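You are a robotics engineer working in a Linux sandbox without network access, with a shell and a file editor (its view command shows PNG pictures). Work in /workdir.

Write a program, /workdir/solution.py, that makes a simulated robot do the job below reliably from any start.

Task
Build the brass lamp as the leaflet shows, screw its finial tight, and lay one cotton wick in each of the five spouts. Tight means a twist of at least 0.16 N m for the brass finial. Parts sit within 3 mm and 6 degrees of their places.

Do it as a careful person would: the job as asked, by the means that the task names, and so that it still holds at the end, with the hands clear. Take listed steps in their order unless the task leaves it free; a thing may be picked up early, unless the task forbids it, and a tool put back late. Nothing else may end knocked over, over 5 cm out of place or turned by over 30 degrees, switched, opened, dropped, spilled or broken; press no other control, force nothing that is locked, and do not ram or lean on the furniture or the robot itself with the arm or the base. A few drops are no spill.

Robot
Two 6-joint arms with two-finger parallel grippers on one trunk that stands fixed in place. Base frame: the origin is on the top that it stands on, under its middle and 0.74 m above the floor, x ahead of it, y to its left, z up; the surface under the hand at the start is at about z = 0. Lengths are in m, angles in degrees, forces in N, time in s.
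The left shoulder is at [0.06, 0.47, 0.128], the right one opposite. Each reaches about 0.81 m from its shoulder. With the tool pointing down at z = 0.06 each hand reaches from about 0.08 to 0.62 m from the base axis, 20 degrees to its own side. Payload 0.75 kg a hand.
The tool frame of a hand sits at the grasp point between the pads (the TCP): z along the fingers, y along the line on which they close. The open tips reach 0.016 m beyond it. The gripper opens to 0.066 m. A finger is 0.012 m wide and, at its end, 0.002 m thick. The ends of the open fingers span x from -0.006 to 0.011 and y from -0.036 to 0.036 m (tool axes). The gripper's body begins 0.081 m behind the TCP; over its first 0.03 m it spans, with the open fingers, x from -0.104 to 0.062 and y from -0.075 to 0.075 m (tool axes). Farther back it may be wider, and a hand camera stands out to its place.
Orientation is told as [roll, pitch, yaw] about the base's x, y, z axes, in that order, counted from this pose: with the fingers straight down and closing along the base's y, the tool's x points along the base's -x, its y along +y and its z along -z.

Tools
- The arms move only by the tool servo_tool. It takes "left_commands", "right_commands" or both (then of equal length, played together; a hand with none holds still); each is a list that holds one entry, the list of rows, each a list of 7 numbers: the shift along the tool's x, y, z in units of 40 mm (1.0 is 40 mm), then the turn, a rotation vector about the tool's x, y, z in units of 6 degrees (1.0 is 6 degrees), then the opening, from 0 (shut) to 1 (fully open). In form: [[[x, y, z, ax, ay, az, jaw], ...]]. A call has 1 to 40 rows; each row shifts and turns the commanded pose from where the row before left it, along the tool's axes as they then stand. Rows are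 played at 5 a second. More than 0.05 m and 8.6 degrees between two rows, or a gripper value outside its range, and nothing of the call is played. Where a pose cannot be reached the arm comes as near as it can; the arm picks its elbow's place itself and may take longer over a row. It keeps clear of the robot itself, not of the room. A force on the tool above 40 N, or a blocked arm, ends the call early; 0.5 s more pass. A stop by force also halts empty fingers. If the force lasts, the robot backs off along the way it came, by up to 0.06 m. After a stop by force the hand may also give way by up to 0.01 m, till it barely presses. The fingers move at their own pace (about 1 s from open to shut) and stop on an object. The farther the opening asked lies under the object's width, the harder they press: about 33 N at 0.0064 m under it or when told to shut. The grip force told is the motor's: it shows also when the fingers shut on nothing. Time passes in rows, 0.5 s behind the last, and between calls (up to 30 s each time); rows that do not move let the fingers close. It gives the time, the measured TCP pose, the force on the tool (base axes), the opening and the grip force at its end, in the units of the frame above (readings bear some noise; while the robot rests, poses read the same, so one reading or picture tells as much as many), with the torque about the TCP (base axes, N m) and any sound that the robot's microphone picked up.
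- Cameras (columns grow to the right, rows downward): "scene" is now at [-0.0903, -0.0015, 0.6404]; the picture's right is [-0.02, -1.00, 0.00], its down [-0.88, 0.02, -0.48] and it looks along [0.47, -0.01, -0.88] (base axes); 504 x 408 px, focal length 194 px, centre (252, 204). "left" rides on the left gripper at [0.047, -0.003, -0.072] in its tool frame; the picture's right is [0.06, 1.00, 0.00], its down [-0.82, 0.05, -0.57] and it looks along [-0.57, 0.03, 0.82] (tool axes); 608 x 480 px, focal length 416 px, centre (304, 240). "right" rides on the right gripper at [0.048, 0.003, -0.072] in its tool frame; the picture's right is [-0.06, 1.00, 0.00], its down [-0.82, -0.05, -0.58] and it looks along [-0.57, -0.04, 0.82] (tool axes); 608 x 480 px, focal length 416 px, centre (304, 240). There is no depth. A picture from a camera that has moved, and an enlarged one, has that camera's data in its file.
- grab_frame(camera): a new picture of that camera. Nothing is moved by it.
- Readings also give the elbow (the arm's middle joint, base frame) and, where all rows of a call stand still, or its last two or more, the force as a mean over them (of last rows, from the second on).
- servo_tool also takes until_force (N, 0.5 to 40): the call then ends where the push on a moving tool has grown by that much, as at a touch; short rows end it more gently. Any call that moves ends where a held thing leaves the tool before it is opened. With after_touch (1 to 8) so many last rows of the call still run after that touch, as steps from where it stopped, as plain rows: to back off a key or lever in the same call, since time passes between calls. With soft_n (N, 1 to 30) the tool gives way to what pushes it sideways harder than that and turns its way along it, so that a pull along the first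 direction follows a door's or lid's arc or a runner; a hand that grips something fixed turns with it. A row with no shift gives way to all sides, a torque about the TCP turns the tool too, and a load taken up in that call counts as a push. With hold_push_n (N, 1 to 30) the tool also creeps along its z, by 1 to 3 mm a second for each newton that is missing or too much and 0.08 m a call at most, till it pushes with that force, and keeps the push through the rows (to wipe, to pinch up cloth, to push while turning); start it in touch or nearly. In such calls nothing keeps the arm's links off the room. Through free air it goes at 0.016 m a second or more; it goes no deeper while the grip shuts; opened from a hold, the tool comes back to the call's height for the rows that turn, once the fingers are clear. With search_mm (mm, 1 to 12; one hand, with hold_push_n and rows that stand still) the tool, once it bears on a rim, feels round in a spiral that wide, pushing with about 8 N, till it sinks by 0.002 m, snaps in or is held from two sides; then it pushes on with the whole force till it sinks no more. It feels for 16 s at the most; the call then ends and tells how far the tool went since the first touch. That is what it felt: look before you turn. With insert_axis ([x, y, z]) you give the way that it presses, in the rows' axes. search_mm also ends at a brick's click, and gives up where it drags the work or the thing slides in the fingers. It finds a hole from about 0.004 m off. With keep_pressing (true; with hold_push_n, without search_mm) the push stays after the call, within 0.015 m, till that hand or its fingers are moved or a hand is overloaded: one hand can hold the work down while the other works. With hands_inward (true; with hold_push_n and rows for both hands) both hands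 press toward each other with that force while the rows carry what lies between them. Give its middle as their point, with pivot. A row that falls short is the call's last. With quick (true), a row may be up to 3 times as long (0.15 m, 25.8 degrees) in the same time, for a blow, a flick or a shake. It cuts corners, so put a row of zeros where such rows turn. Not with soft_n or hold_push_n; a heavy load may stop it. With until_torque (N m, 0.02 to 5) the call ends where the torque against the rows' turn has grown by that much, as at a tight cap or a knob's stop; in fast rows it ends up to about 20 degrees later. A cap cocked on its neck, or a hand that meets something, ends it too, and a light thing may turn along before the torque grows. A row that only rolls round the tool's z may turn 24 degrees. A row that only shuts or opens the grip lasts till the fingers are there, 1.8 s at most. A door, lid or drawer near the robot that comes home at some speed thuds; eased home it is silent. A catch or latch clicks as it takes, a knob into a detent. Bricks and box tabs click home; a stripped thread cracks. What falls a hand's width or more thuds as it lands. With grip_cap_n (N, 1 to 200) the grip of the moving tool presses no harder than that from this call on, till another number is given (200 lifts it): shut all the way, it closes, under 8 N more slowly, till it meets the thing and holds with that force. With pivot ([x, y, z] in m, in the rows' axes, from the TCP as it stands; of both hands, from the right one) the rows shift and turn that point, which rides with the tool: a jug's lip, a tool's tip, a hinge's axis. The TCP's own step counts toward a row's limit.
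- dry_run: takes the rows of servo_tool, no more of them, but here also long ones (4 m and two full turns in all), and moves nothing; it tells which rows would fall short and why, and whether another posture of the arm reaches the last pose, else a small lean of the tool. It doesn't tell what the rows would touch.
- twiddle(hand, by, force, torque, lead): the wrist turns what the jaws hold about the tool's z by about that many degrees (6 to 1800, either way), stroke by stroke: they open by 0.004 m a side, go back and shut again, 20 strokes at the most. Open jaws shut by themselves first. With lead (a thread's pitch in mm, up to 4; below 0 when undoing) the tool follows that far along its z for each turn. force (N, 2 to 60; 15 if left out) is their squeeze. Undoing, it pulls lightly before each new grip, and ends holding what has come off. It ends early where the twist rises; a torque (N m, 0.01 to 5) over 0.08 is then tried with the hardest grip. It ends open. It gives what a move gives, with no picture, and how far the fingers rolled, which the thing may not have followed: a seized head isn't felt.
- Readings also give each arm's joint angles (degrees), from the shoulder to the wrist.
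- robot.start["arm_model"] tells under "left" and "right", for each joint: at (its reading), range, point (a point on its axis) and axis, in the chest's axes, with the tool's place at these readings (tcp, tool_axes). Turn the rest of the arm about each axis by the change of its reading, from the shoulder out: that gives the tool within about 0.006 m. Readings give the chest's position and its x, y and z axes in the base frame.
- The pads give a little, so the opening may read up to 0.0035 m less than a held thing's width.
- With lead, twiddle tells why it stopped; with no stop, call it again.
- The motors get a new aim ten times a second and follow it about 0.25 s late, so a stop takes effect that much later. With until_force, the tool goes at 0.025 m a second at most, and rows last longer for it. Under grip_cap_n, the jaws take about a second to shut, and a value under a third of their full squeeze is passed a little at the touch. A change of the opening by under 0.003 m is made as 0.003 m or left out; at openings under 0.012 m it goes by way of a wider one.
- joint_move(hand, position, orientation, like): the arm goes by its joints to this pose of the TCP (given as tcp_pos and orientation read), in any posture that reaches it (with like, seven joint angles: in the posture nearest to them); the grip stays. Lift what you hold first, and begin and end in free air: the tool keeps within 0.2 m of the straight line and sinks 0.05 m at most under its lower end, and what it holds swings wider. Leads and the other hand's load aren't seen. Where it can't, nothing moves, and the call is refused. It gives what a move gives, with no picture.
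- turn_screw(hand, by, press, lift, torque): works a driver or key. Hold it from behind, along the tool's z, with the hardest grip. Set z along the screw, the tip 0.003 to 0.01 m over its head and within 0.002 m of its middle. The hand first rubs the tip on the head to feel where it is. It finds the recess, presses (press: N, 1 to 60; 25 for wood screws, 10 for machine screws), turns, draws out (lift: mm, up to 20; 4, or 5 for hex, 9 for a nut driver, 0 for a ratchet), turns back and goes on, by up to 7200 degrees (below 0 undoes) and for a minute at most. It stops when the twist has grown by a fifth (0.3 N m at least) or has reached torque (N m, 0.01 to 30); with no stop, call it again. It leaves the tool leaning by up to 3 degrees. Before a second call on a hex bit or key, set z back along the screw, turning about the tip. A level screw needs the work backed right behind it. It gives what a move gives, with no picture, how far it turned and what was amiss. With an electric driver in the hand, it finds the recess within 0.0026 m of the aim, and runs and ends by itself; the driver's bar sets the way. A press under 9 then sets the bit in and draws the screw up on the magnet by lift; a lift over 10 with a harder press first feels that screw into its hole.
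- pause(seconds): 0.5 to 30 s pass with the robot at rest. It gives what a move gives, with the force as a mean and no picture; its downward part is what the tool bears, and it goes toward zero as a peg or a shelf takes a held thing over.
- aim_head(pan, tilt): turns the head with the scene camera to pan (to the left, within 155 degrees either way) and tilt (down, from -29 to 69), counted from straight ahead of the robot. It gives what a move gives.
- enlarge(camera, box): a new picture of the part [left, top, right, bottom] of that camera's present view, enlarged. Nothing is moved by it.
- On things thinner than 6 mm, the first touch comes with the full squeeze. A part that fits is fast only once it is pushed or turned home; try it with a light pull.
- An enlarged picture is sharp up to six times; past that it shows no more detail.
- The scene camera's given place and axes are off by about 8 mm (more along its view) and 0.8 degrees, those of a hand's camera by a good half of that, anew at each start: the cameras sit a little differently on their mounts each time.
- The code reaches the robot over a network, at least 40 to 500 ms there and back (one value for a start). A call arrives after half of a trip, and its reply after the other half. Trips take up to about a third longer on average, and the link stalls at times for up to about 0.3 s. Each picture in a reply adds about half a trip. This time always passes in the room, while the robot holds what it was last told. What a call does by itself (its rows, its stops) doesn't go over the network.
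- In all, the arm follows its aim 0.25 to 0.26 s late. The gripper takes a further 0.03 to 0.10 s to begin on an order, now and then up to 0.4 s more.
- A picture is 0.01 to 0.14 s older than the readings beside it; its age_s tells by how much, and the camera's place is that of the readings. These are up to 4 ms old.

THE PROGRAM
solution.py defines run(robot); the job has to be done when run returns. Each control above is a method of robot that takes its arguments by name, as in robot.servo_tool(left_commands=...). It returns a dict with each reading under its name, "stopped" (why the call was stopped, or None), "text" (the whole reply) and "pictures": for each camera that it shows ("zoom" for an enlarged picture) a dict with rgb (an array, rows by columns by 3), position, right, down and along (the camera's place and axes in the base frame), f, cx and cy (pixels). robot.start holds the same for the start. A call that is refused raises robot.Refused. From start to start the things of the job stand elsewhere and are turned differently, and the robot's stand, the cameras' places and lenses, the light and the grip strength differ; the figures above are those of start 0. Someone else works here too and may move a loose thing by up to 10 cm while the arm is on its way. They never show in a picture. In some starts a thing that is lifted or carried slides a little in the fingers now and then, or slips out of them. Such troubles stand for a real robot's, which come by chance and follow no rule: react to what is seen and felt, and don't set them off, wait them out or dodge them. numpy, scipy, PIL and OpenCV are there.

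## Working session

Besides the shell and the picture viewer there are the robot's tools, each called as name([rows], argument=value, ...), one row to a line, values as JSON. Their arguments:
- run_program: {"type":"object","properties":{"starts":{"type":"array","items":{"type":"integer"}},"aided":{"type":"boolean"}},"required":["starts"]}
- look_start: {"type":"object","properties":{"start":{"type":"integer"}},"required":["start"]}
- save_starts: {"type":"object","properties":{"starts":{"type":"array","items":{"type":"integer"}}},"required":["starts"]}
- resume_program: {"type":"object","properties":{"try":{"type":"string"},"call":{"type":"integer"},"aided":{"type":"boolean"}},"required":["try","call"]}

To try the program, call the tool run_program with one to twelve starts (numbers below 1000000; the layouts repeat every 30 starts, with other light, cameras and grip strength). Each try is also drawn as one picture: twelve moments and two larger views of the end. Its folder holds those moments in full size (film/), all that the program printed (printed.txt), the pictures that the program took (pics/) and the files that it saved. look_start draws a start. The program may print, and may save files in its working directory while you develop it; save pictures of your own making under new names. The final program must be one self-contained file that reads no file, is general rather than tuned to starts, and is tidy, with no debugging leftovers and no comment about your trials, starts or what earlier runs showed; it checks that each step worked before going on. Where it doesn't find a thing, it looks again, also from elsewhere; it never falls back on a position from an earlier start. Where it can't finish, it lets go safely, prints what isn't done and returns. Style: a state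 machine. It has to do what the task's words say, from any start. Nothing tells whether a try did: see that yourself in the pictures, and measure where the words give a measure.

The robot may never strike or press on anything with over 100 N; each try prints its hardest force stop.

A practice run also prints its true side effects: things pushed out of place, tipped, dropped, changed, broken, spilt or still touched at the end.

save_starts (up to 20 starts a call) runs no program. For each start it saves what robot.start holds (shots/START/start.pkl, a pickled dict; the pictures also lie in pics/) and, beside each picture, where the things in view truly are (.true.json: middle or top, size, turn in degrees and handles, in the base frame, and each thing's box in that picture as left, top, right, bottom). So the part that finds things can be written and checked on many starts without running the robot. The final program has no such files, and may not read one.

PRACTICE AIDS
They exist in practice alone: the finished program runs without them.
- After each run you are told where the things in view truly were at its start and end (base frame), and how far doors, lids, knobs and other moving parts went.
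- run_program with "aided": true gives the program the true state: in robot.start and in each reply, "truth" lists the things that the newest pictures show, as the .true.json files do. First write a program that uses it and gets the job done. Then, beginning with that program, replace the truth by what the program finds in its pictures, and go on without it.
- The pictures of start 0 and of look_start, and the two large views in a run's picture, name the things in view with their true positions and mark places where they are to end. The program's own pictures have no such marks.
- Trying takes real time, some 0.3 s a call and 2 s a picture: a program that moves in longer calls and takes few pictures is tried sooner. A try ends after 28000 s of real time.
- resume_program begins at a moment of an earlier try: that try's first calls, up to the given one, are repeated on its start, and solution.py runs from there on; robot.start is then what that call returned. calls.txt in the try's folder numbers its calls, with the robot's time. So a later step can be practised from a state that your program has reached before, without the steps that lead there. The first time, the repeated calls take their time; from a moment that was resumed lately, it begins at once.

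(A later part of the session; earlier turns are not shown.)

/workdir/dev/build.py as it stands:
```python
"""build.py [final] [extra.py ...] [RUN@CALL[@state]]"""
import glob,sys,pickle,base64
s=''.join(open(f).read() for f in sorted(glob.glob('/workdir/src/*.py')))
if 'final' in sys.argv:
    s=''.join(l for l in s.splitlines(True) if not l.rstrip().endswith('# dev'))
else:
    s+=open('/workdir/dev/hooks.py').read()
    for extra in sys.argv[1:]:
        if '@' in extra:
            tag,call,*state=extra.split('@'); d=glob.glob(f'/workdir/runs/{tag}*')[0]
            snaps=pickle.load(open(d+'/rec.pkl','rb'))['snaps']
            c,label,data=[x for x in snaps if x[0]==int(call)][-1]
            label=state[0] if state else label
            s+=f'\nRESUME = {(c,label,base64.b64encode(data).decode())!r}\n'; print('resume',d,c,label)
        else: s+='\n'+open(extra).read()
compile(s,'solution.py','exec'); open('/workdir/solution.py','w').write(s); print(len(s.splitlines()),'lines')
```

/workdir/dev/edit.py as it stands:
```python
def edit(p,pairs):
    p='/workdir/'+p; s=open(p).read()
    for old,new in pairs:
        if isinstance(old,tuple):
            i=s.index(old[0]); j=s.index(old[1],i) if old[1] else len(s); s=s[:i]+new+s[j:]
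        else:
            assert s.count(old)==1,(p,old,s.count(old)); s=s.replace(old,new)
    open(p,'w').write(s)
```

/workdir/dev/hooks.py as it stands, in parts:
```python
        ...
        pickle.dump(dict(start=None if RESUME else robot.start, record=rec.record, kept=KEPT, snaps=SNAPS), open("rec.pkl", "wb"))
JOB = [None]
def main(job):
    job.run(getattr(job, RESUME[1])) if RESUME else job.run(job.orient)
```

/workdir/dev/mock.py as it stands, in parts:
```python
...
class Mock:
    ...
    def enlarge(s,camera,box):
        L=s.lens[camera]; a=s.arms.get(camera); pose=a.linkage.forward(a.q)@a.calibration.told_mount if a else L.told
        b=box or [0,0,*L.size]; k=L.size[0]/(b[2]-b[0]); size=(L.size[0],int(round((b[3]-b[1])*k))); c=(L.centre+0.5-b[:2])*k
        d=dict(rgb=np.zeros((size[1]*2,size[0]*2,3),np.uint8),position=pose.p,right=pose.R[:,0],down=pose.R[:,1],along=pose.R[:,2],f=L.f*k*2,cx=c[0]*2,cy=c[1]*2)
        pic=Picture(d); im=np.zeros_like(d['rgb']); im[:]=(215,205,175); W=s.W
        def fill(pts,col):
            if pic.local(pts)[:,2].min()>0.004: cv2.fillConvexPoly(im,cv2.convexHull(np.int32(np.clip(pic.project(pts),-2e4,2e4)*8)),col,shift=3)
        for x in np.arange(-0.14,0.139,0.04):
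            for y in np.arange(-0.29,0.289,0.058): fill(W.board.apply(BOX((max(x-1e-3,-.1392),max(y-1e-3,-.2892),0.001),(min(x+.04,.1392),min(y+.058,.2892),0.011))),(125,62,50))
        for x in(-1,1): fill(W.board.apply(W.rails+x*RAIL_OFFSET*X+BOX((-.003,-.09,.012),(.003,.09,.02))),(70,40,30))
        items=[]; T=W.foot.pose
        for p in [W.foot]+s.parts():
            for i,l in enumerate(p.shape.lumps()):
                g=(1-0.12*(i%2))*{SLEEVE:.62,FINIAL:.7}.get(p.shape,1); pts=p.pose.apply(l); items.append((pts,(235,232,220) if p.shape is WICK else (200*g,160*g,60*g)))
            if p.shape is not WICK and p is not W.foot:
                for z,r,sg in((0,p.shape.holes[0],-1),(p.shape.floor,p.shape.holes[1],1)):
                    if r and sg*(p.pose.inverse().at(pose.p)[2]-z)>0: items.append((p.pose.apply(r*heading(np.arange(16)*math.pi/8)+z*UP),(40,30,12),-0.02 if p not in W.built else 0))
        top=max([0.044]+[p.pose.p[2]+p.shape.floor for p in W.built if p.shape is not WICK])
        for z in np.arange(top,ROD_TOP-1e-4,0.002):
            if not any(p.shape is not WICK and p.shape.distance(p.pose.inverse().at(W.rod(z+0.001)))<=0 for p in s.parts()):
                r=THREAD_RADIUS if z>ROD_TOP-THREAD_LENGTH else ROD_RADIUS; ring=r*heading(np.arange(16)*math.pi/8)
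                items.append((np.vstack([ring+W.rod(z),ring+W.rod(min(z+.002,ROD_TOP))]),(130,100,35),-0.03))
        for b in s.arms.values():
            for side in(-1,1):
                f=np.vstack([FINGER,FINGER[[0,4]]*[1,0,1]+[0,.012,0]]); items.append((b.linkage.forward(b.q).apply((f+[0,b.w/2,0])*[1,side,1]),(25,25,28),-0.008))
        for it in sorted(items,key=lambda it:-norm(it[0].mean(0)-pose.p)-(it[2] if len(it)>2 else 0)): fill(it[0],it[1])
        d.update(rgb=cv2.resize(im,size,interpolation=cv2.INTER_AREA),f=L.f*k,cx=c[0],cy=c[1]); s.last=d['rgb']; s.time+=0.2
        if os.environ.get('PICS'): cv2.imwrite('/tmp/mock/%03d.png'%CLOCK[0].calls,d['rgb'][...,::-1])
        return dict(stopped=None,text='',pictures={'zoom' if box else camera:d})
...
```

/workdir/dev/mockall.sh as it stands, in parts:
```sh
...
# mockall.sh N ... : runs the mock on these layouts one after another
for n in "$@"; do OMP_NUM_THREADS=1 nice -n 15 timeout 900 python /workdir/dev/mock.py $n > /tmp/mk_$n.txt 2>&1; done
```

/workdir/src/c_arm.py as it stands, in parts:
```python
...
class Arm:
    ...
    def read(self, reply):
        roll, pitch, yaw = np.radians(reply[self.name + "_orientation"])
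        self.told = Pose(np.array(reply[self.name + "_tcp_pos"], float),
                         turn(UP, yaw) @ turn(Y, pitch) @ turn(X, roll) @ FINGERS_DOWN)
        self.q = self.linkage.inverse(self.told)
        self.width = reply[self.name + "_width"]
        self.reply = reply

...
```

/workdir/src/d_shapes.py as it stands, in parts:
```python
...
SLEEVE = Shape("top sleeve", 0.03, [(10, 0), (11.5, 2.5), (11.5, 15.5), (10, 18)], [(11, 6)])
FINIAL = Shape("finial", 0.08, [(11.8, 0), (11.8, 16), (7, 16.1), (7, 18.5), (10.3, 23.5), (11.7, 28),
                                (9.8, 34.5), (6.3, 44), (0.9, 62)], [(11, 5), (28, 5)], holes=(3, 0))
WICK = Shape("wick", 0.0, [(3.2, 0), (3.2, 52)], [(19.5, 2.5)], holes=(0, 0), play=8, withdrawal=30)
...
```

```bash
cd /workdir; python - <<'E'
exec(open('/workdir/dev/edit.py').read())
edit('/workdir/dev/mock.py',[("items.append((pts,(235,232,220) if p.shape is WICK else (200*g,160*g,60*g)))","items.append((pts,(235,232,220) if p.shape is WICK else (200*g,160*g,60*g),-0.03 if p.shape is WICK and p in W.built else -0.04 if p.shape in (SLEEVE,FINIAL) and p in W.built and len(W.built)>9 else 0))")])
edit('/workdir/dev/hooks.py',[("JOB = [None]","JOB = [None]\nJob.TIME_LIMIT = 1600")])
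E
python dev/build.py; rm -rf /tmp/mock/*.png
(OMP_NUM_THREADS=1 PICS=1 python dev/mock.py slide 0 > /tmp/mk_0.txt 2>&1 &) ; OMP_NUM_THREADS=1 timeout 400 python dev/mock.py 5 > /tmp/mk_5.txt 2>&1; sleep 20; for n in 0 5; do grep "mock wick\|closed\|dish \|STATE insp\|plan wick\|blob\|wick off\|RESULT\|Setback\|Error" /tmp/mk_$n.txt | sed -n '/plan wick/,$p' | cut -c1-150; done
```

```text
2601 lines
[373   639] plan wick lay_wick right 1.14 tilt 90.00 goal [  0.77  19.99 205.2 ] [  80.    9.  117.    0.   54. -100.] [ 70.  26.  54.   3.  90. -18.]
[378   651] closed 5.95 6.40 25.00
[381   659] dish 0.93 41 [-0.66 -0.19 -1.98] [-0.36 -0.11 -0.06] [-0.5   1.16  0.  ]
  (mock wick miss [-0.38  0.   -0.73] )
[386   666] plan wick lay_wick right 1.42 tilt 90.00 goal [ 19.24   5.44 205.2 ] [  79.    4.  125.    0.   52. -101.] [69. 26. 55. -8. 93. 52.]
[391   677] closed 5.95 6.40 25.00
[394   686] dish 0.92 39 [ 0.24 -0.08 -0.48] [-0.13  0.05 -0.04] [-1.03  1.11 -1.81]
  (mock wick miss [ 4.26  0.5  -1.73] )
[399   692] plan wick lay_wick right 1.07 tilt 85.00 goal [-18.77   6.91 205.2 ] [ 80.  -2. 132.  -6.  49.  84.] [71. 25. 56.  5. 99. 92.]
[404   701] closed 5.95 6.40 25.00
[407   707] dish 0.48 67 [ 0.17 -0.48  0.09] [-0.04  0.03 -0.05] [-0.81  1.06 -2.25]
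  (mock wick miss [-4.57  1.66 -1.15] )
[413   715] plan wick lay_wick right 1.14 tilt 95.00 goal [ 39.61 -59.18 214.23] [  74.   -7.  138.    6.   51. -110.] [ 68.  22.  60.  -4. 100. -57.]
[418   727] closed 5.95 6.40 25.00
[421   732] dish 0.52 65 [-0.43  0.29  0.08] [-0.06  0.01  0.04] [-0.81  1.06 -2.25]
  (mock wick miss [ 0.96  0.28 -0.71] )
[428   742] plan wick lay_wick right 1.80 tilt 95.00 goal [-44.04 -55.96 214.23] [  74.   -7.  138.    3.   59. -107.] [ 70.  21.  62.   2. 101.  18.]
[433   750] closed 5.70 6.40 25.00
[436   758] dish 0.50 69 [0.12 0.24 0.1 ] [-0.03 -0.03  0.14] [-0.81  1.06 -2.25]
  (mock wick miss [ 2.03  2.3  -2.73] )
[441   764] STATE inspect
[443   770] dish 0.96 110 [-0.63 -0.28 -0.33] [-0.1   0.14  0.03] [-0.81  1.06 -2.25]
[446   781] dish 0.88 114 [-0.33  0.7  -1.33] [-0.04 -0.07  0.13] [ 0.4  -1.07  0.  ]
[446   781]   blob [ 20.21 -63.54  23.44] ends -8.1 6.5 width 2.4 False
[446   781]   wick off [-0.02  1.23 39.22] 5.26
[450   785] plan wick lay_wick right 2.57 tilt 95.00 goal [ 19.24   5.44 205.2 ] [63. 22. 62. -3. 79. 42.] [ 71.  23.  60. -12.  88.  54.]
[452   789] dish 0.79 21 [-0.17  0.01  0.37] [-0.02 -0.14 -0.01]
[438   701] plan wick lay_wick left 8.33 tilt 70.00 goal [ 13.88  14.4  205.2 ] [-76.  55.  41.  18.  71.  98.] [-50.  32.  47.  -9.  81. -91.]
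[443   713] closed 5.70 6.40 25.00
[447   724] dish 0.89 38 [-0.55  0.12 -0.6 ] [-0.07  0.15 -0.04] [ 0.41 -0.31  0.  ]
  (mock wick miss [ 0.9  -0.59 -0.66] )
[453   732] plan wick lay_wick right 3.22 tilt 90.00 goal [ -9.4   17.65 205.2 ] [  56.   13.  111.    0.   56. -124.] [ 59.  28.  54.  -2.  76. -57.]
[459   744] closed 5.95 6.40 25.00
[463   753] dish 0.80 30 [-0.19  0.11 -0.56] [-0.16 -0.07 -0.13] [-0.02 -0.65  0.  ]
  (mock wick miss [ 0.26 -0.75 -0.4 ] )
[468   760] plan wick lay_wick right 3.02 tilt 95.00 goal [ 64.03 -31.17 214.23] [ 51.  10. 116.   5.  57.  48.] [50. 26. 56.  0. 77. 74.]
[473   769] closed 5.70 6.40 25.00
[476   776] dish 0.85 32 [-0.11  0.09 -0.3 ] [0.19 0.12 0.04] [-0.12 -0.48 -0.56]
  (mock wick miss [ 0.68  1.43 -1.92] )
[481   783] plan wick lay_wick right 1.61 tilt 65.00 goal [-19.69  -3.49 205.2 ] [ 62.  -0. 135. -36.  39.  89.] [ 62.  28.  52. -12.  90.  51.]
[487   792] closed 5.95 6.40 25.00
[490   798] dish 0.51 77 [0.09 0.01 0.19] [-0.08  0.04 -0.  ] [-0.16 -0.44 -0.92]
  (mock wick miss [-1.51  0.08 -0.34] )
[496   806] plan wick lay_wick right 1.65 tilt 70.00 goal [ -2.77 -19.81 205.2 ] [ 55.  -5. 139. -27.  38.  75.] [ 51.  27.  53.   5.  91. -31.]
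[501   814] closed 5.95 6.40 25.00
[504   820] dish 0.53 69 [-0.05  0.23  0.23] [-0.09 -0.07 -0.07] [-0.16 -0.44 -0.92]
  (mock wick miss [-0.97 -2.65 -0.44] )
[509   827] STATE inspect
[511   833] dish 0.97 113 [-0.21 -0.02  0.03] [ 0.09  0.06 -0.04] [-0.16 -0.44 -0.92]
[511   833]   blob [ 21.56 -62.99  23.42] ends -8.4 7.2 width 2.4 False
[514   842] dish 0.95 111 [-0.22  0.34 -0.41] [-0.05 -0.02 -0.01] [ 0.04 -0.21 -0.58]
[514   842]   blob [ 21.54 -63.18  23.45] ends -8.3 7.1 width 2.4 False
[514   842]   wick off [-0.01 -3.12 38.74] 13.30
[518   848] plan wick lay_wick right 5.55 tilt 100.00 goal [ 64.03 -31.17 214.23] [ 53.  29.  54. -21.  79. -86.] [48. 28. 54.  6. 80. 71.]
[520   853] dish 0.96 24 [0.15 0.05 0.25] [0.   0.03 0.03] [-0.16 -0.44 -0.92]
[523   858] closed 0.00 6.40 0.00
Setback: the wick isn't in the fingers as it should be
[533   866] dish from the head [0.31 0.32 0.36 0.36 0.44 0.76 0.75 0.75 0.42 0.32 0.33 0.32] [ 1.33  0.09 -1.78] [-0.02  0.35  0.  ]
[533   866] STATE inspect
[535   872] dish 0.96 113 [-0.32 -0.11 -0.16] [ 0.06  0.01 -0.02] [-0.02 -0.36 -0.76]
[535   872]   blob [ 21.53 -63.    23.42] ends -8.4 7.1 width 2.4 False
[538   881] dish 0.94 113 [-0.23  0.34 -0.42] [-0.01 -0.    0.01] [ 0.04 -0.21 -0.58]
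[538   881]   wick off [-0.01 -2.28 38.57] 10.77
[542   886] plan wick lay_wick right 5.50 tilt 95.00 goal [ 64.03 -31.17 214.23] [ 51.  28.  53. -14.  78. -92.] [50. 26. 56.  0. 77. 74.]
[544   892] dish 0.68 25 [-0.22 -0.49  0.23] [ 0.09 -0.12  0.45] [-0.02 -0.36 -0.76]
[547   897] closed 0.00 6.40 0.00
Setback: the wick isn't in the fingers as it should be
[557   906] dish from the head [0.31 0.32 0.36 0.36 0.44 0.76 0.75 0.75 0.42 0.32 0.32 0.32] [ 1.32  0.09 -1.77] [-0.02  0.35 -0.  ]
[557   906] STATE inspect
[559   911] dish 0.96 113 [-0.38 -0.12 -0.41] [ 0.11  0.04 -0.03] [ 0.01 -0.32 -0.5 ]
[559   911]   blob [ 21.5  -63.09  23.43] ends -8.5 7.1 width 2.4 False
[562   920] dish 0.95 111 [-0.24  0.31 -0.42] [-0.06 -0.    0.  ] [ 0.04 -0.21 -0.58]
[562   920]   wick off [-0.01 -2.65 38.48] 11.86
[566   925] plan wick lay_wick right 5.52 tilt 95.00 goal [ 64.03 -31.17 214.23] [ 51.  28.  53. -14.  78. -91.] [50. 26. 56.  0. 77. 74.]
[568   931] dish 0.94 19 [-0.07 -0.12 -0.09] [-0.09 -0.06 -0.04] [ 0.01 -0.32 -0.5 ]
[572   937] closed 0.00 6.40 0.00
Setback: the wick isn't in the fingers as it should be
[582   946] dish from the head [0.31 0.32 0.36 0.36 0.44 0.76 0.75 0.75 0.42 0.32 0.32 0.32] [ 1.32  0.09 -1.77] [-0.02  0.35  0.  ]
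[582   946] STATE inspect
[584   951] dish 0.97 111 [-0.27 -0.   -0.46] [ 0.1   0.04 -0.03] [-0.1  -0.43 -0.46]
[587   961] dish 0.95 114 [-0.27  0.3  -0.48] [-0.06  0.02 -0.03] [ 0.04 -0.21 -0.58]
Setback: the wick is nowhere to be seen
[616   992] dish from the head [0.31 0.32 0.36 0.36 0.44 0.76 0.75 0.75 0.42 0.32 0.33 0.32] [ 1.31  0.09 -1.76] [-0.02  0.35 -0.  ]
[616   992] STATE inspect
[618   998] dish 0.96 113 [-0.27 -0.01 -0.41] [ 0.08  0.07 -0.04] [-0.1  -0.43 -0.46]
[618   998]   blob [ 21.56 -62.99  23.42] ends -8.4 7.2 width 2.4 False
[621  1007] dish 0.94 113 [-0.24  0.35 -0.45] [-0.02 -0.01 -0.02] [ 0.04 -0.21 -0.58]
[621  1007]   wick off [-0.01 -2.38 38.54] 11.22
RESULT 5 built 14 tight True loose [] time 1012 cpu 105 calls 622Traceback (most recent call last):
  File "<stdin>", line 2, in <module>
  File "<string>", line 2, in edit
FileNotFoundError: [Errno 2] No such file or directory: '/workdir//workdir/dev/mock.py'
```

```bash
cd /workdir; cat dev/edit.py; pkill -f mock.py; ls /tmp/mock | tail -8; python - <<'E'
import cv2,numpy as np
a=[cv2.imread('/tmp/mock/%03d.png'%k) for k in (442,443,446) if __import__('os').path.exists('/tmp/mock/%03d.png'%k)]
print([x.shape for x in a])
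h=min(x.shape[0] for x in a)
cv2.imwrite('/workdir/pics/a.png',np.hstack([x[:h] for x in a]))
E
```

```text
def edit(p,pairs):
    p='/workdir/'+p; s=open(p).read()
    for old,new in pairs:
        if isinstance(old,tuple):
            i=s.index(old[0]); j=s.index(old[1],i) if old[1] else len(s); s=s[:i]+new+s[j:]
        else:
            assert s.count(old)==1,(p,old,s.count(old)); s=s.replace(old,new)
    open(p,'w').write(s)
489.png
491.png
494.png
496.png
497.png
498.png
500.png
rec.pkl
[(481, 608, 3), (480, 608, 3)]
```

View /workdir/pics/a.png

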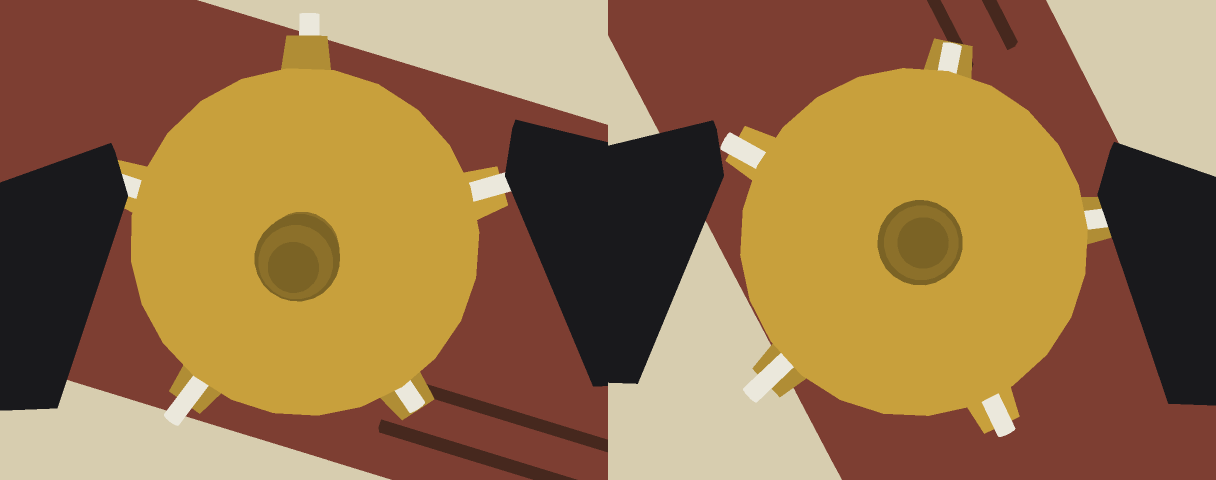

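```bash
cd /workdir; python - <<'E'
exec(open('/workdir/dev/edit.py').read())
edit('dev/mock.py',[("items.append((pts,(235,232,220) if p.shape is WICK else (200*g,160*g,60*g)))","items.append((pts,(235,232,220) if p.shape is WICK else (200*g,160*g,60*g),-0.03 if p.shape is WICK and p in W.built else -0.04 if p.shape in (SLEEVE,FINIAL) and p in W.built and len(W.built)>9 else 0))")])
edit('dev/hooks.py',[("JOB = [None]","JOB = [None]\nJob.TIME_LIMIT = 1600")])
E
python dev/build.py; cat dev/t14.py | head -40; cat src/h_rig.py; cat src/e_world.py
```

```text
2602 lines
exec(open('/workdir/dev/load.py').read())
def true_world(n):
    T=truth(n)['things']; b=[t for t in T if 'board' in t['name']]; f=[t for t in T if 'foot' in t['name']][0]['centre']
    W=World(Pose.upright([*(b[0]['centre'][:2] if b else (f[0]-.025,f[1])),0.])); W.rails=np.array([-0.085,-0.175,0])
    W.foot=Part(FOOT,Pose.upright([f[0],f[1],0.012]))
    for t in T:
        s=[s for s in SEATS if s.name in t['name']]
        if s:
            s=s[0]; tilt=t['tilt']*DEG; yaw=t['yaw']*DEG-math.pi/2
            if s is LARGE_COLLAR and tilt>0.1: yaw=math.pi
            R=turn(UP,yaw)@turn(Y,tilt); W.loose.append(Part(s,W.rested(s,Pose(np.array(t['centre'])-R@s.middle,R))))
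    for k in range(5): W.loose.append(Part(WICK,Pose.along(W.board.at([-0.085-0.026,-0.105-0.035*k,0.0232]),X)))
    return W
if __name__=='__main__':
  for n in map(int,sys.argv[1:]):
    W=true_world(n); rb=start(n); arms=[Arm(rb,h) for h in('left','right')]; print('start',n,W.foot.pose.p)
    t0=time.time(); print('  cal',[len(plan_calibration(W,a)) for a in arms],time.time()-t0)
    for s in STACK+[FINIAL]:
        part=[p for p in W.loose if p.shape is s]
        if part:
          part=part[0]; t0=time.time()
          for pl in (plan_threading,plan_standing,plan_laying)[s is FINIAL:]:
            P=pl(W,arms,part)
            if P: break
          if P: print('  %-13s %-14s %-5s cost %.1f tilt %3.0f slide %3.0f'%(s.name,pl.__name__,P.arm.name,P.cost,angle_between(P.grip.axis,-UP)/DEG,(P.goal.p[2]-SEATS[s])/MM),np.round(np.degrees(P.arm.joints(part.pose@P.grip))),np.round(np.degrees(P.arm.joints(P.goal@P.grip))),'%.1fs'%(time.time()-t0))
          else: print('  ',s.name,'NONE')
          W.loose.remove(part)
        W.built.append(Part(s,Pose.upright(W.rod(SEATS[s]))))
# ---------------------------------------------------------------------------- the robot

class Rig:
    """The two arms and three cameras, and the moves and looks that the steps share."""

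    def __init__(self, robot):
        self.robot = robot
        self.arms = {name: Arm(robot, name) for name in ("left", "right")}
        self.lenses = {name: Picture(data) for name, data in robot.start["pictures"].items()}
        self.head = self.world = None
        self.room, self.random = 0.035, np.random.default_rng(0)

    def other(self, arm):
        return self.arms["left" if arm.name == "right" else "right"]

    def look(self, camera, target=None, half=0.0):
        """A new picture; with a target, enlarged to show that far round it."""
        arm = self.arms.get(camera)
        if target is None:
            picture = Picture(self.robot.grab_frame(camera=camera)["pictures"][camera])
        else:
            lens = self.lenses[camera]
            lens.pose = arm.calibration.camera(arm.q) if arm else self.head
            reach = lens.size * np.clip(half * lens.scale(target) / lens.size[1], 1 / 12, 0.5)
            middle = np.clip(lens.project(target), reach, lens.size - reach)
            box = np.rint([*(middle - reach), *(middle + reach)]).astype(int).tolist()
            picture = Picture(self.robot.enlarge(camera=camera, box=box)["pictures"]["zoom"])
        if arm:
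            arm.q = arm.linkage.inverse(picture.told @ arm.calibration.told_mount.inverse())
            picture.pose = arm.calibration.camera(arm.q)
        elif self.head:
            picture.pose = self.head
        return picture

    def travel(self, arm, goal, speed=0.04):
        """Takes the arm to these joint angles, moving the other one away if it is in the way."""
        if not arm.linkage.allows(goal, 0):
            raise Setback(f"the {arm.name} arm can't reach there")
        if not arm.tracked:
            arm.jump(arm.q)
        if np.abs(goal - arm.q).max() < 0.5 * DEG:
            return
        other = self.other(arm)
        for room in (self.room, self.room / 2, self.room / 4):
            for make_way in (False, True):
                others = arm_balls(other, other.q, other.width, other.held)
                blocked = ball_gaps(arm_balls(arm, goal, arm.jaw, arm.held), others).min() < 0.01
                if (make_way or blocked) and not other.held and not arm.parking:
                    self.park(other)
                    others = arm_balls(other, other.q, other.width)
                route = plan_route(self.world, arm, goal, others, room, self.random)
                if route is not None:
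                    arm.follow(arm.timed(route, speed), still=1)
                    arm.tracked = np.abs(arm.q - goal).max() < 3 * DEG
                    if not arm.tracked:
                        raise Setback(f"the {arm.name} arm didn't arrive")
                    return
        arm.shunned.append(goal)
        raise Setback(f"the {arm.name} arm finds no free way")

    def park(self, arm):
        """Puts the hand high up on its own side, out of the head camera's view of the board."""
        arm.parking = True
        try:
            self.travel(arm, np.radians([-10 * arm.side, -20, 100, 0, 80, 0]))
        finally:
            arm.parking = False

    def clear_hands(self):
        for arm in self.arms.values():
            self.park(arm)

    def find_board(self):
        for tilt in (None, 60, 69, 50):
            if tilt:
                self.robot.aim_head(pan=0, tilt=tilt)
            self.head = None
            picture = self.look("scene")
            board = find_board(picture)
            if board:
                board = self.world.board if self.world and self.world.foot else board
                fit = sight_board(picture, board, (0.01, 1 * DEG), (12, 6, 3, 2))
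                log("board", board.p, fit.support)  # dev
                if fit.support > 0.4:
                    self.head = corrected_camera(picture, fit)
                    return board
        raise Setback("the work board isn't in sight")

    def calibrate(self, arm):
        """Finds where the hand and its camera truly are, from the fingers and the board's edges."""
        calibration = arm.calibration = Calibration(arm.linkage, arm.calibration.told_mount)
        views = []

        def sight(q, picture, sure):
            picture.pose = calibration.camera(q)
            fit = sight_board(picture, self.world.board, *(
                ((0.004, 1 * DEG), (15, 6, 3)) if sure else ((0.012, 3 * DEG), (60, 25, 8, 4, 3))))
            if fit.support * fit.count > 15:
                calibration.add_board(q, picture, fit)

        for goal in plan_calibration(self.world, arm, self.random):
            try:
                self.travel(arm, goal)
            except Setback as setback:
                log("calibration view skipped", setback)  # dev
                continue
            picture = self.look(arm.name)
            picture.pose = calibration.mount
            eye = Pose(picture.pose.p, np.eye(3))
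            fit = fit_outline(lambda picture, pose: finger_outline(picture, pose @ eye.inverse(), arm.width),
                              [picture], eye, spread(0.006, 0.8 * DEG), (40, 20, 8, 4, 3), trust=4)
            if fit.support > 0.4:
                calibration.add_fingers(picture, fit)
                calibration.solve()
            views.append((arm.q, picture))
            sight(*views[-1], len(calibration.sightings) > 3)
            calibration.solve()
            log("cal", len(views), fit.support, np.degrees(calibration.offsets))  # dev
        for _ in range(2):
            calibration.sightings = []
            for view in views:
                sight(*view, True)
            misfits = calibration.solve()
        log("calibrated", arm.name, misfits, np.degrees(calibration.offsets), calibration.values[6:9] / MM, np.degrees(calibration.values[9:12]), calibration.values[12:15] / MM)  # dev
        if (np.sum(misfits < 6) < 5 or not calibration.finger_sightings
                or np.abs(calibration.values / calibration.DOUBT).max() > 5):
            calibration.set(np.zeros(18))
            raise Setback(f"the {arm.name} arm's views of the board don't agree")
        arm.calibrated = True

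    def hand_screen(self, *arms):
        """The hands as balls that may hide things from a camera, less the camera's own housing."""
        return np.vstack([moved_balls(arm.pose, hand_balls(arm.width)) for arm in arms])


# ---------------------------------------------------------------------------- the room

@dataclass(eq=False)
class Part:
    """A part and its pose: in the room or, while it is held, in the tool's axes."""
    shape: Shape
    pose: Pose
    score: float = 0.0

    @property
    def middle(self):
        return self.pose.at(self.shape.middle)

    @property
    def in_dish(self):
        return self.middle[2] > SEATS[DISH]


def balls_in(low, high, radius):
    """Balls (x, y, z, radius) that fill a box; all given in mm."""
    lines = [np.linspace(a + radius, b - radius, 1 + math.ceil((b - a - 2 * radius) / (1.7 * radius + 1)))
             for a, b in zip(low, high)]
    return np.stack(np.meshgrid(*lines, [radius]), -1).reshape(-1, 4) * MM


def moved_balls(pose, balls):
    points = pose.apply(balls[..., :3])
    return np.concatenate([points, np.broadcast_to(balls[..., 3:], points.shape[:-1] + (1,))], -1)


FINGER_BALLS = np.vstack([
    balls_in((back, 0, z - half), (front, 2 * half, z + half), half) for z, back, front, half in (
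        (15, -1.5, 7.7, 1), (11, -3, 9, 1.8), (6, -5, 10, 3), (-1, -7, 12, 4.5), (-11, -11, 14, 7),
        (-24, -16, 18, 9.5), (-40, -24, 22, 13), (-57, -29, 25, 15))])
BODY_BALLS = np.vstack([
    balls_in((-34, -77, -104), (22, 77, -70), 12),
    balls_in((-110, -28, -142), (-54, 28, -89), 14),
    balls_in((24, -23, -106), (66, 23, -68), 14),
    balls_in((-62, -18, -136), (-26, 18, -100), 18)])
WRIST_BALLS = balls_in((-38, -38, -235), (38, 38, -95), 38)


def hand_balls(width):
    finger = FINGER_BALLS + [0, width / 2, 0, 0]
    return np.vstack([finger, finger * [1, -1, 1, 1], BODY_BALLS, WRIST_BALLS])


def link_balls(arm, q):
    """Balls along the upper arm and the forearm."""
    elbow, wrist, _, _ = arm.linkage.chain(q + arm.calibration.offsets)
    shoulder = arm.linkage.shoulder
    points = np.stack([a + share * (b - a) for a, b in ((shoulder, elbow), (elbow, wrist))
                       for share in (0.17, 0.33, 0.5, 0.67, 0.83, 1)][2:], -2)
    balls = np.concatenate([points, np.full(points.shape[:-1] + (1,), 0.04)], -1)
    return moved_balls(arm.calibration.base, balls)


def arm_balls(arm, q, width=FULL_OPENING, held=None):
    """The links, the hand and what it holds, as balls in the room."""
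    hand = hand_balls(width)
    if held:
        hand = np.vstack([hand, moved_balls(held.pose, held.shape.balls())])
    return np.concatenate([link_balls(arm, q), moved_balls(arm.calibration.tool(q), hand)], -2)


def ball_gaps(these, those):
    """The gap between each of these balls and the nearest of those."""
    those = np.swapaxes(those, -1, -2)
    squares = (np.sum(these[..., :3] ** 2, -1, keepdims=True) - 2 * these[..., :3] @ those[..., :3, :]
               + np.sum(those[..., :3, :] ** 2, -2, keepdims=True))
    return (np.sqrt(np.maximum(squares, 0)) - these[..., 3:] - those[..., 3:, :]).min(-1)


def own_gap(arm, q):
    """The gap between the hand's body and the arm that carries it."""
    body = moved_balls(arm.calibration.tool(q), BODY_BALLS)
    return ball_gaps(link_balls(arm, q)[..., :-1, :], body).min(-1)


def hidden_by(balls, eye, points):
    """Which points lie behind any of the balls, seen from the eye."""
    rays, centres = points - eye, balls[:, :3] - eye
    depth = unit(rays) @ centres.T
    aside = np.sum(centres ** 2, -1) - depth ** 2
    return np.any((aside < balls[:, 3] ** 2) & (depth > 0.02) & (depth < norm(rays)[:, None]), 1)


class World:
    """What is known of the room: the board, the loose parts and the lamp as far as built."""
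    POST = np.array([[0, 0, -0.05], [0, 0, 0.05], [-0.08, 0, 0.65]])

    def __init__(self, board):
        self.board = board
        self.loose, self.built = [], []
        self.foot = self.rails = None
        self.doubtful = None  # a part that should be on the rod but hasn't been seen there

    @property
    def parts(self):
        return [part for part in [self.foot, self.doubtful, *self.built, *self.loose] if part]

    def confirm(self):
        self.built.append(self.doubtful)
        self.doubtful = None

    def on_board(self, points):
        return (points - self.board.p) @ self.board.R

    def rod(self, height):
        return flat(self.foot.pose.p) + height * UP

    def placed(self, shape):
        return next((part for part in self.built if part.shape is shape), None)

    def move_lamp(self, point):
        """Notes a new place of the foot, and so of all that sits on it."""
        for part in self.parts[1:]:
            if part.in_dish or part not in self.loose:
                part.pose = part.pose.shifted(flat(point - self.foot.pose.p))
        self.foot = Part(FOOT, Pose.upright(flat(point) + BOARD_TOP * UP))

    def empty_seats(self):
        """Where the wicks are to lie in the spouts that have none yet."""
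        seats = self.placed(DISH).pose @ WICK_SEATS
        wicks = [part.middle for part in self.built if part.shape is WICK]
        return [seats[k] for k in range(5) if all(norm(seats[k].at(WICK.middle) - wick) > 0.02 for wick in wicks)]

    def in_work_area(self, points):
        x, y = np.moveaxis(self.on_board(points)[..., :2], -1, 0)
        return (x > -0.3) & (x < BOARD_HALF[0] + 0.035) & (np.abs(y) < BOARD_HALF[1] + 0.1)

    def rails_distance(self, points):
        if self.rails is None:
            return np.inf
        return box_distance(np.abs(self.on_board(points) - self.rails), RAIL_OFFSET * X, RAIL_HALF)

    def ground_distance(self, points):
        local = self.on_board(points)
        board = box_distance(local, UP * (BOARD_TOP - 0.05), np.append(BOARD_HALF, 0.05))
        return np.minimum(np.minimum(local[..., 2], board), self.rails_distance(points))

    def furniture_distance(self, points):
        """From the camera post, the arms' bases, the leaflet and what stands behind the board."""
        local = self.on_board(points)
        behind = local[..., 0] - BOARD_HALF[0] - 8 * MM
        leaflet = np.maximum.reduce([0.94 * (0.364 * local[..., 2] - behind), local[..., 2] - 0.27,
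                                     np.abs(local[..., 1]) - 0.33])
        mirrored = np.abs(points) * Y + points * (X + UP)
        return np.minimum.reduce([
            leaflet, np.maximum(-behind + 0.01, local[..., 2] - 0.12),
            rod_distance(points, *self.POST[:2]) - 0.052, rod_distance(points, *self.POST[1:]) - 0.04,
            box_distance(mirrored, np.array([0, 0.47, 0]), np.array([0.135, 0.075, 0.02])),
            box_distance(mirrored, np.array([0.06, 0.47, 0.08]), np.array([0.05, 0.05, 0.08]))])

    def parts_distance(self, points, skip=()):
        """From the rod and the parts, up to 0.1 m."""
        distance = np.full(points.shape[:-1], 0.1)
        if self.foot and self.foot not in skip:
            rod = rod_distance(points, self.rod(0.03), self.rod(ROD_TOP - ROD_RADIUS)) - ROD_RADIUS
            distance = np.minimum(distance, rod)
        for part in self.parts:
            if part not in skip:
                size = max(part.shape.radius, part.shape.height / 2)
                near = np.sum((points - part.middle) ** 2, -1) < (size + 0.08) ** 2
                local = (points[near] - part.pose.p) @ part.pose.R
                distance[near] = np.minimum(distance[near], part.shape.distance(local))
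        return distance

    def gaps(self, balls, skip=()):
        """Each ball's gaps to the ground, to the furniture and to the parts."""
        points = balls[..., :3]
        return np.array([self.ground_distance(points), self.furniture_distance(points),
                         self.parts_distance(points, skip)]) - balls[..., 3]

    def rested(self, shape, pose, way=-UP):
        """The pose shifted along a downward direction until the part touches the ground."""
        points = shape.rings().reshape(-1, 3)
        for _ in range(6):
            gap = self.ground_distance(pose.apply(points)).min()
            pose = pose.shifted(way * gap / max(-way[2], 0.3))
        return pose

    def nearest_edge(self, shape, pose):
        """The direction of a board edge that the part may be leaning on, or None."""
        beyond = np.abs(self.on_board(pose.apply(shape.rings().reshape(-1, 3)))[:, :2]) - BOARD_HALF
        if beyond.max(1).min() > 6 * MM or beyond.max() < -2 * MM:
            return None
        return self.board.R[:, 1 - np.argmax(beyond.max(0))]
```

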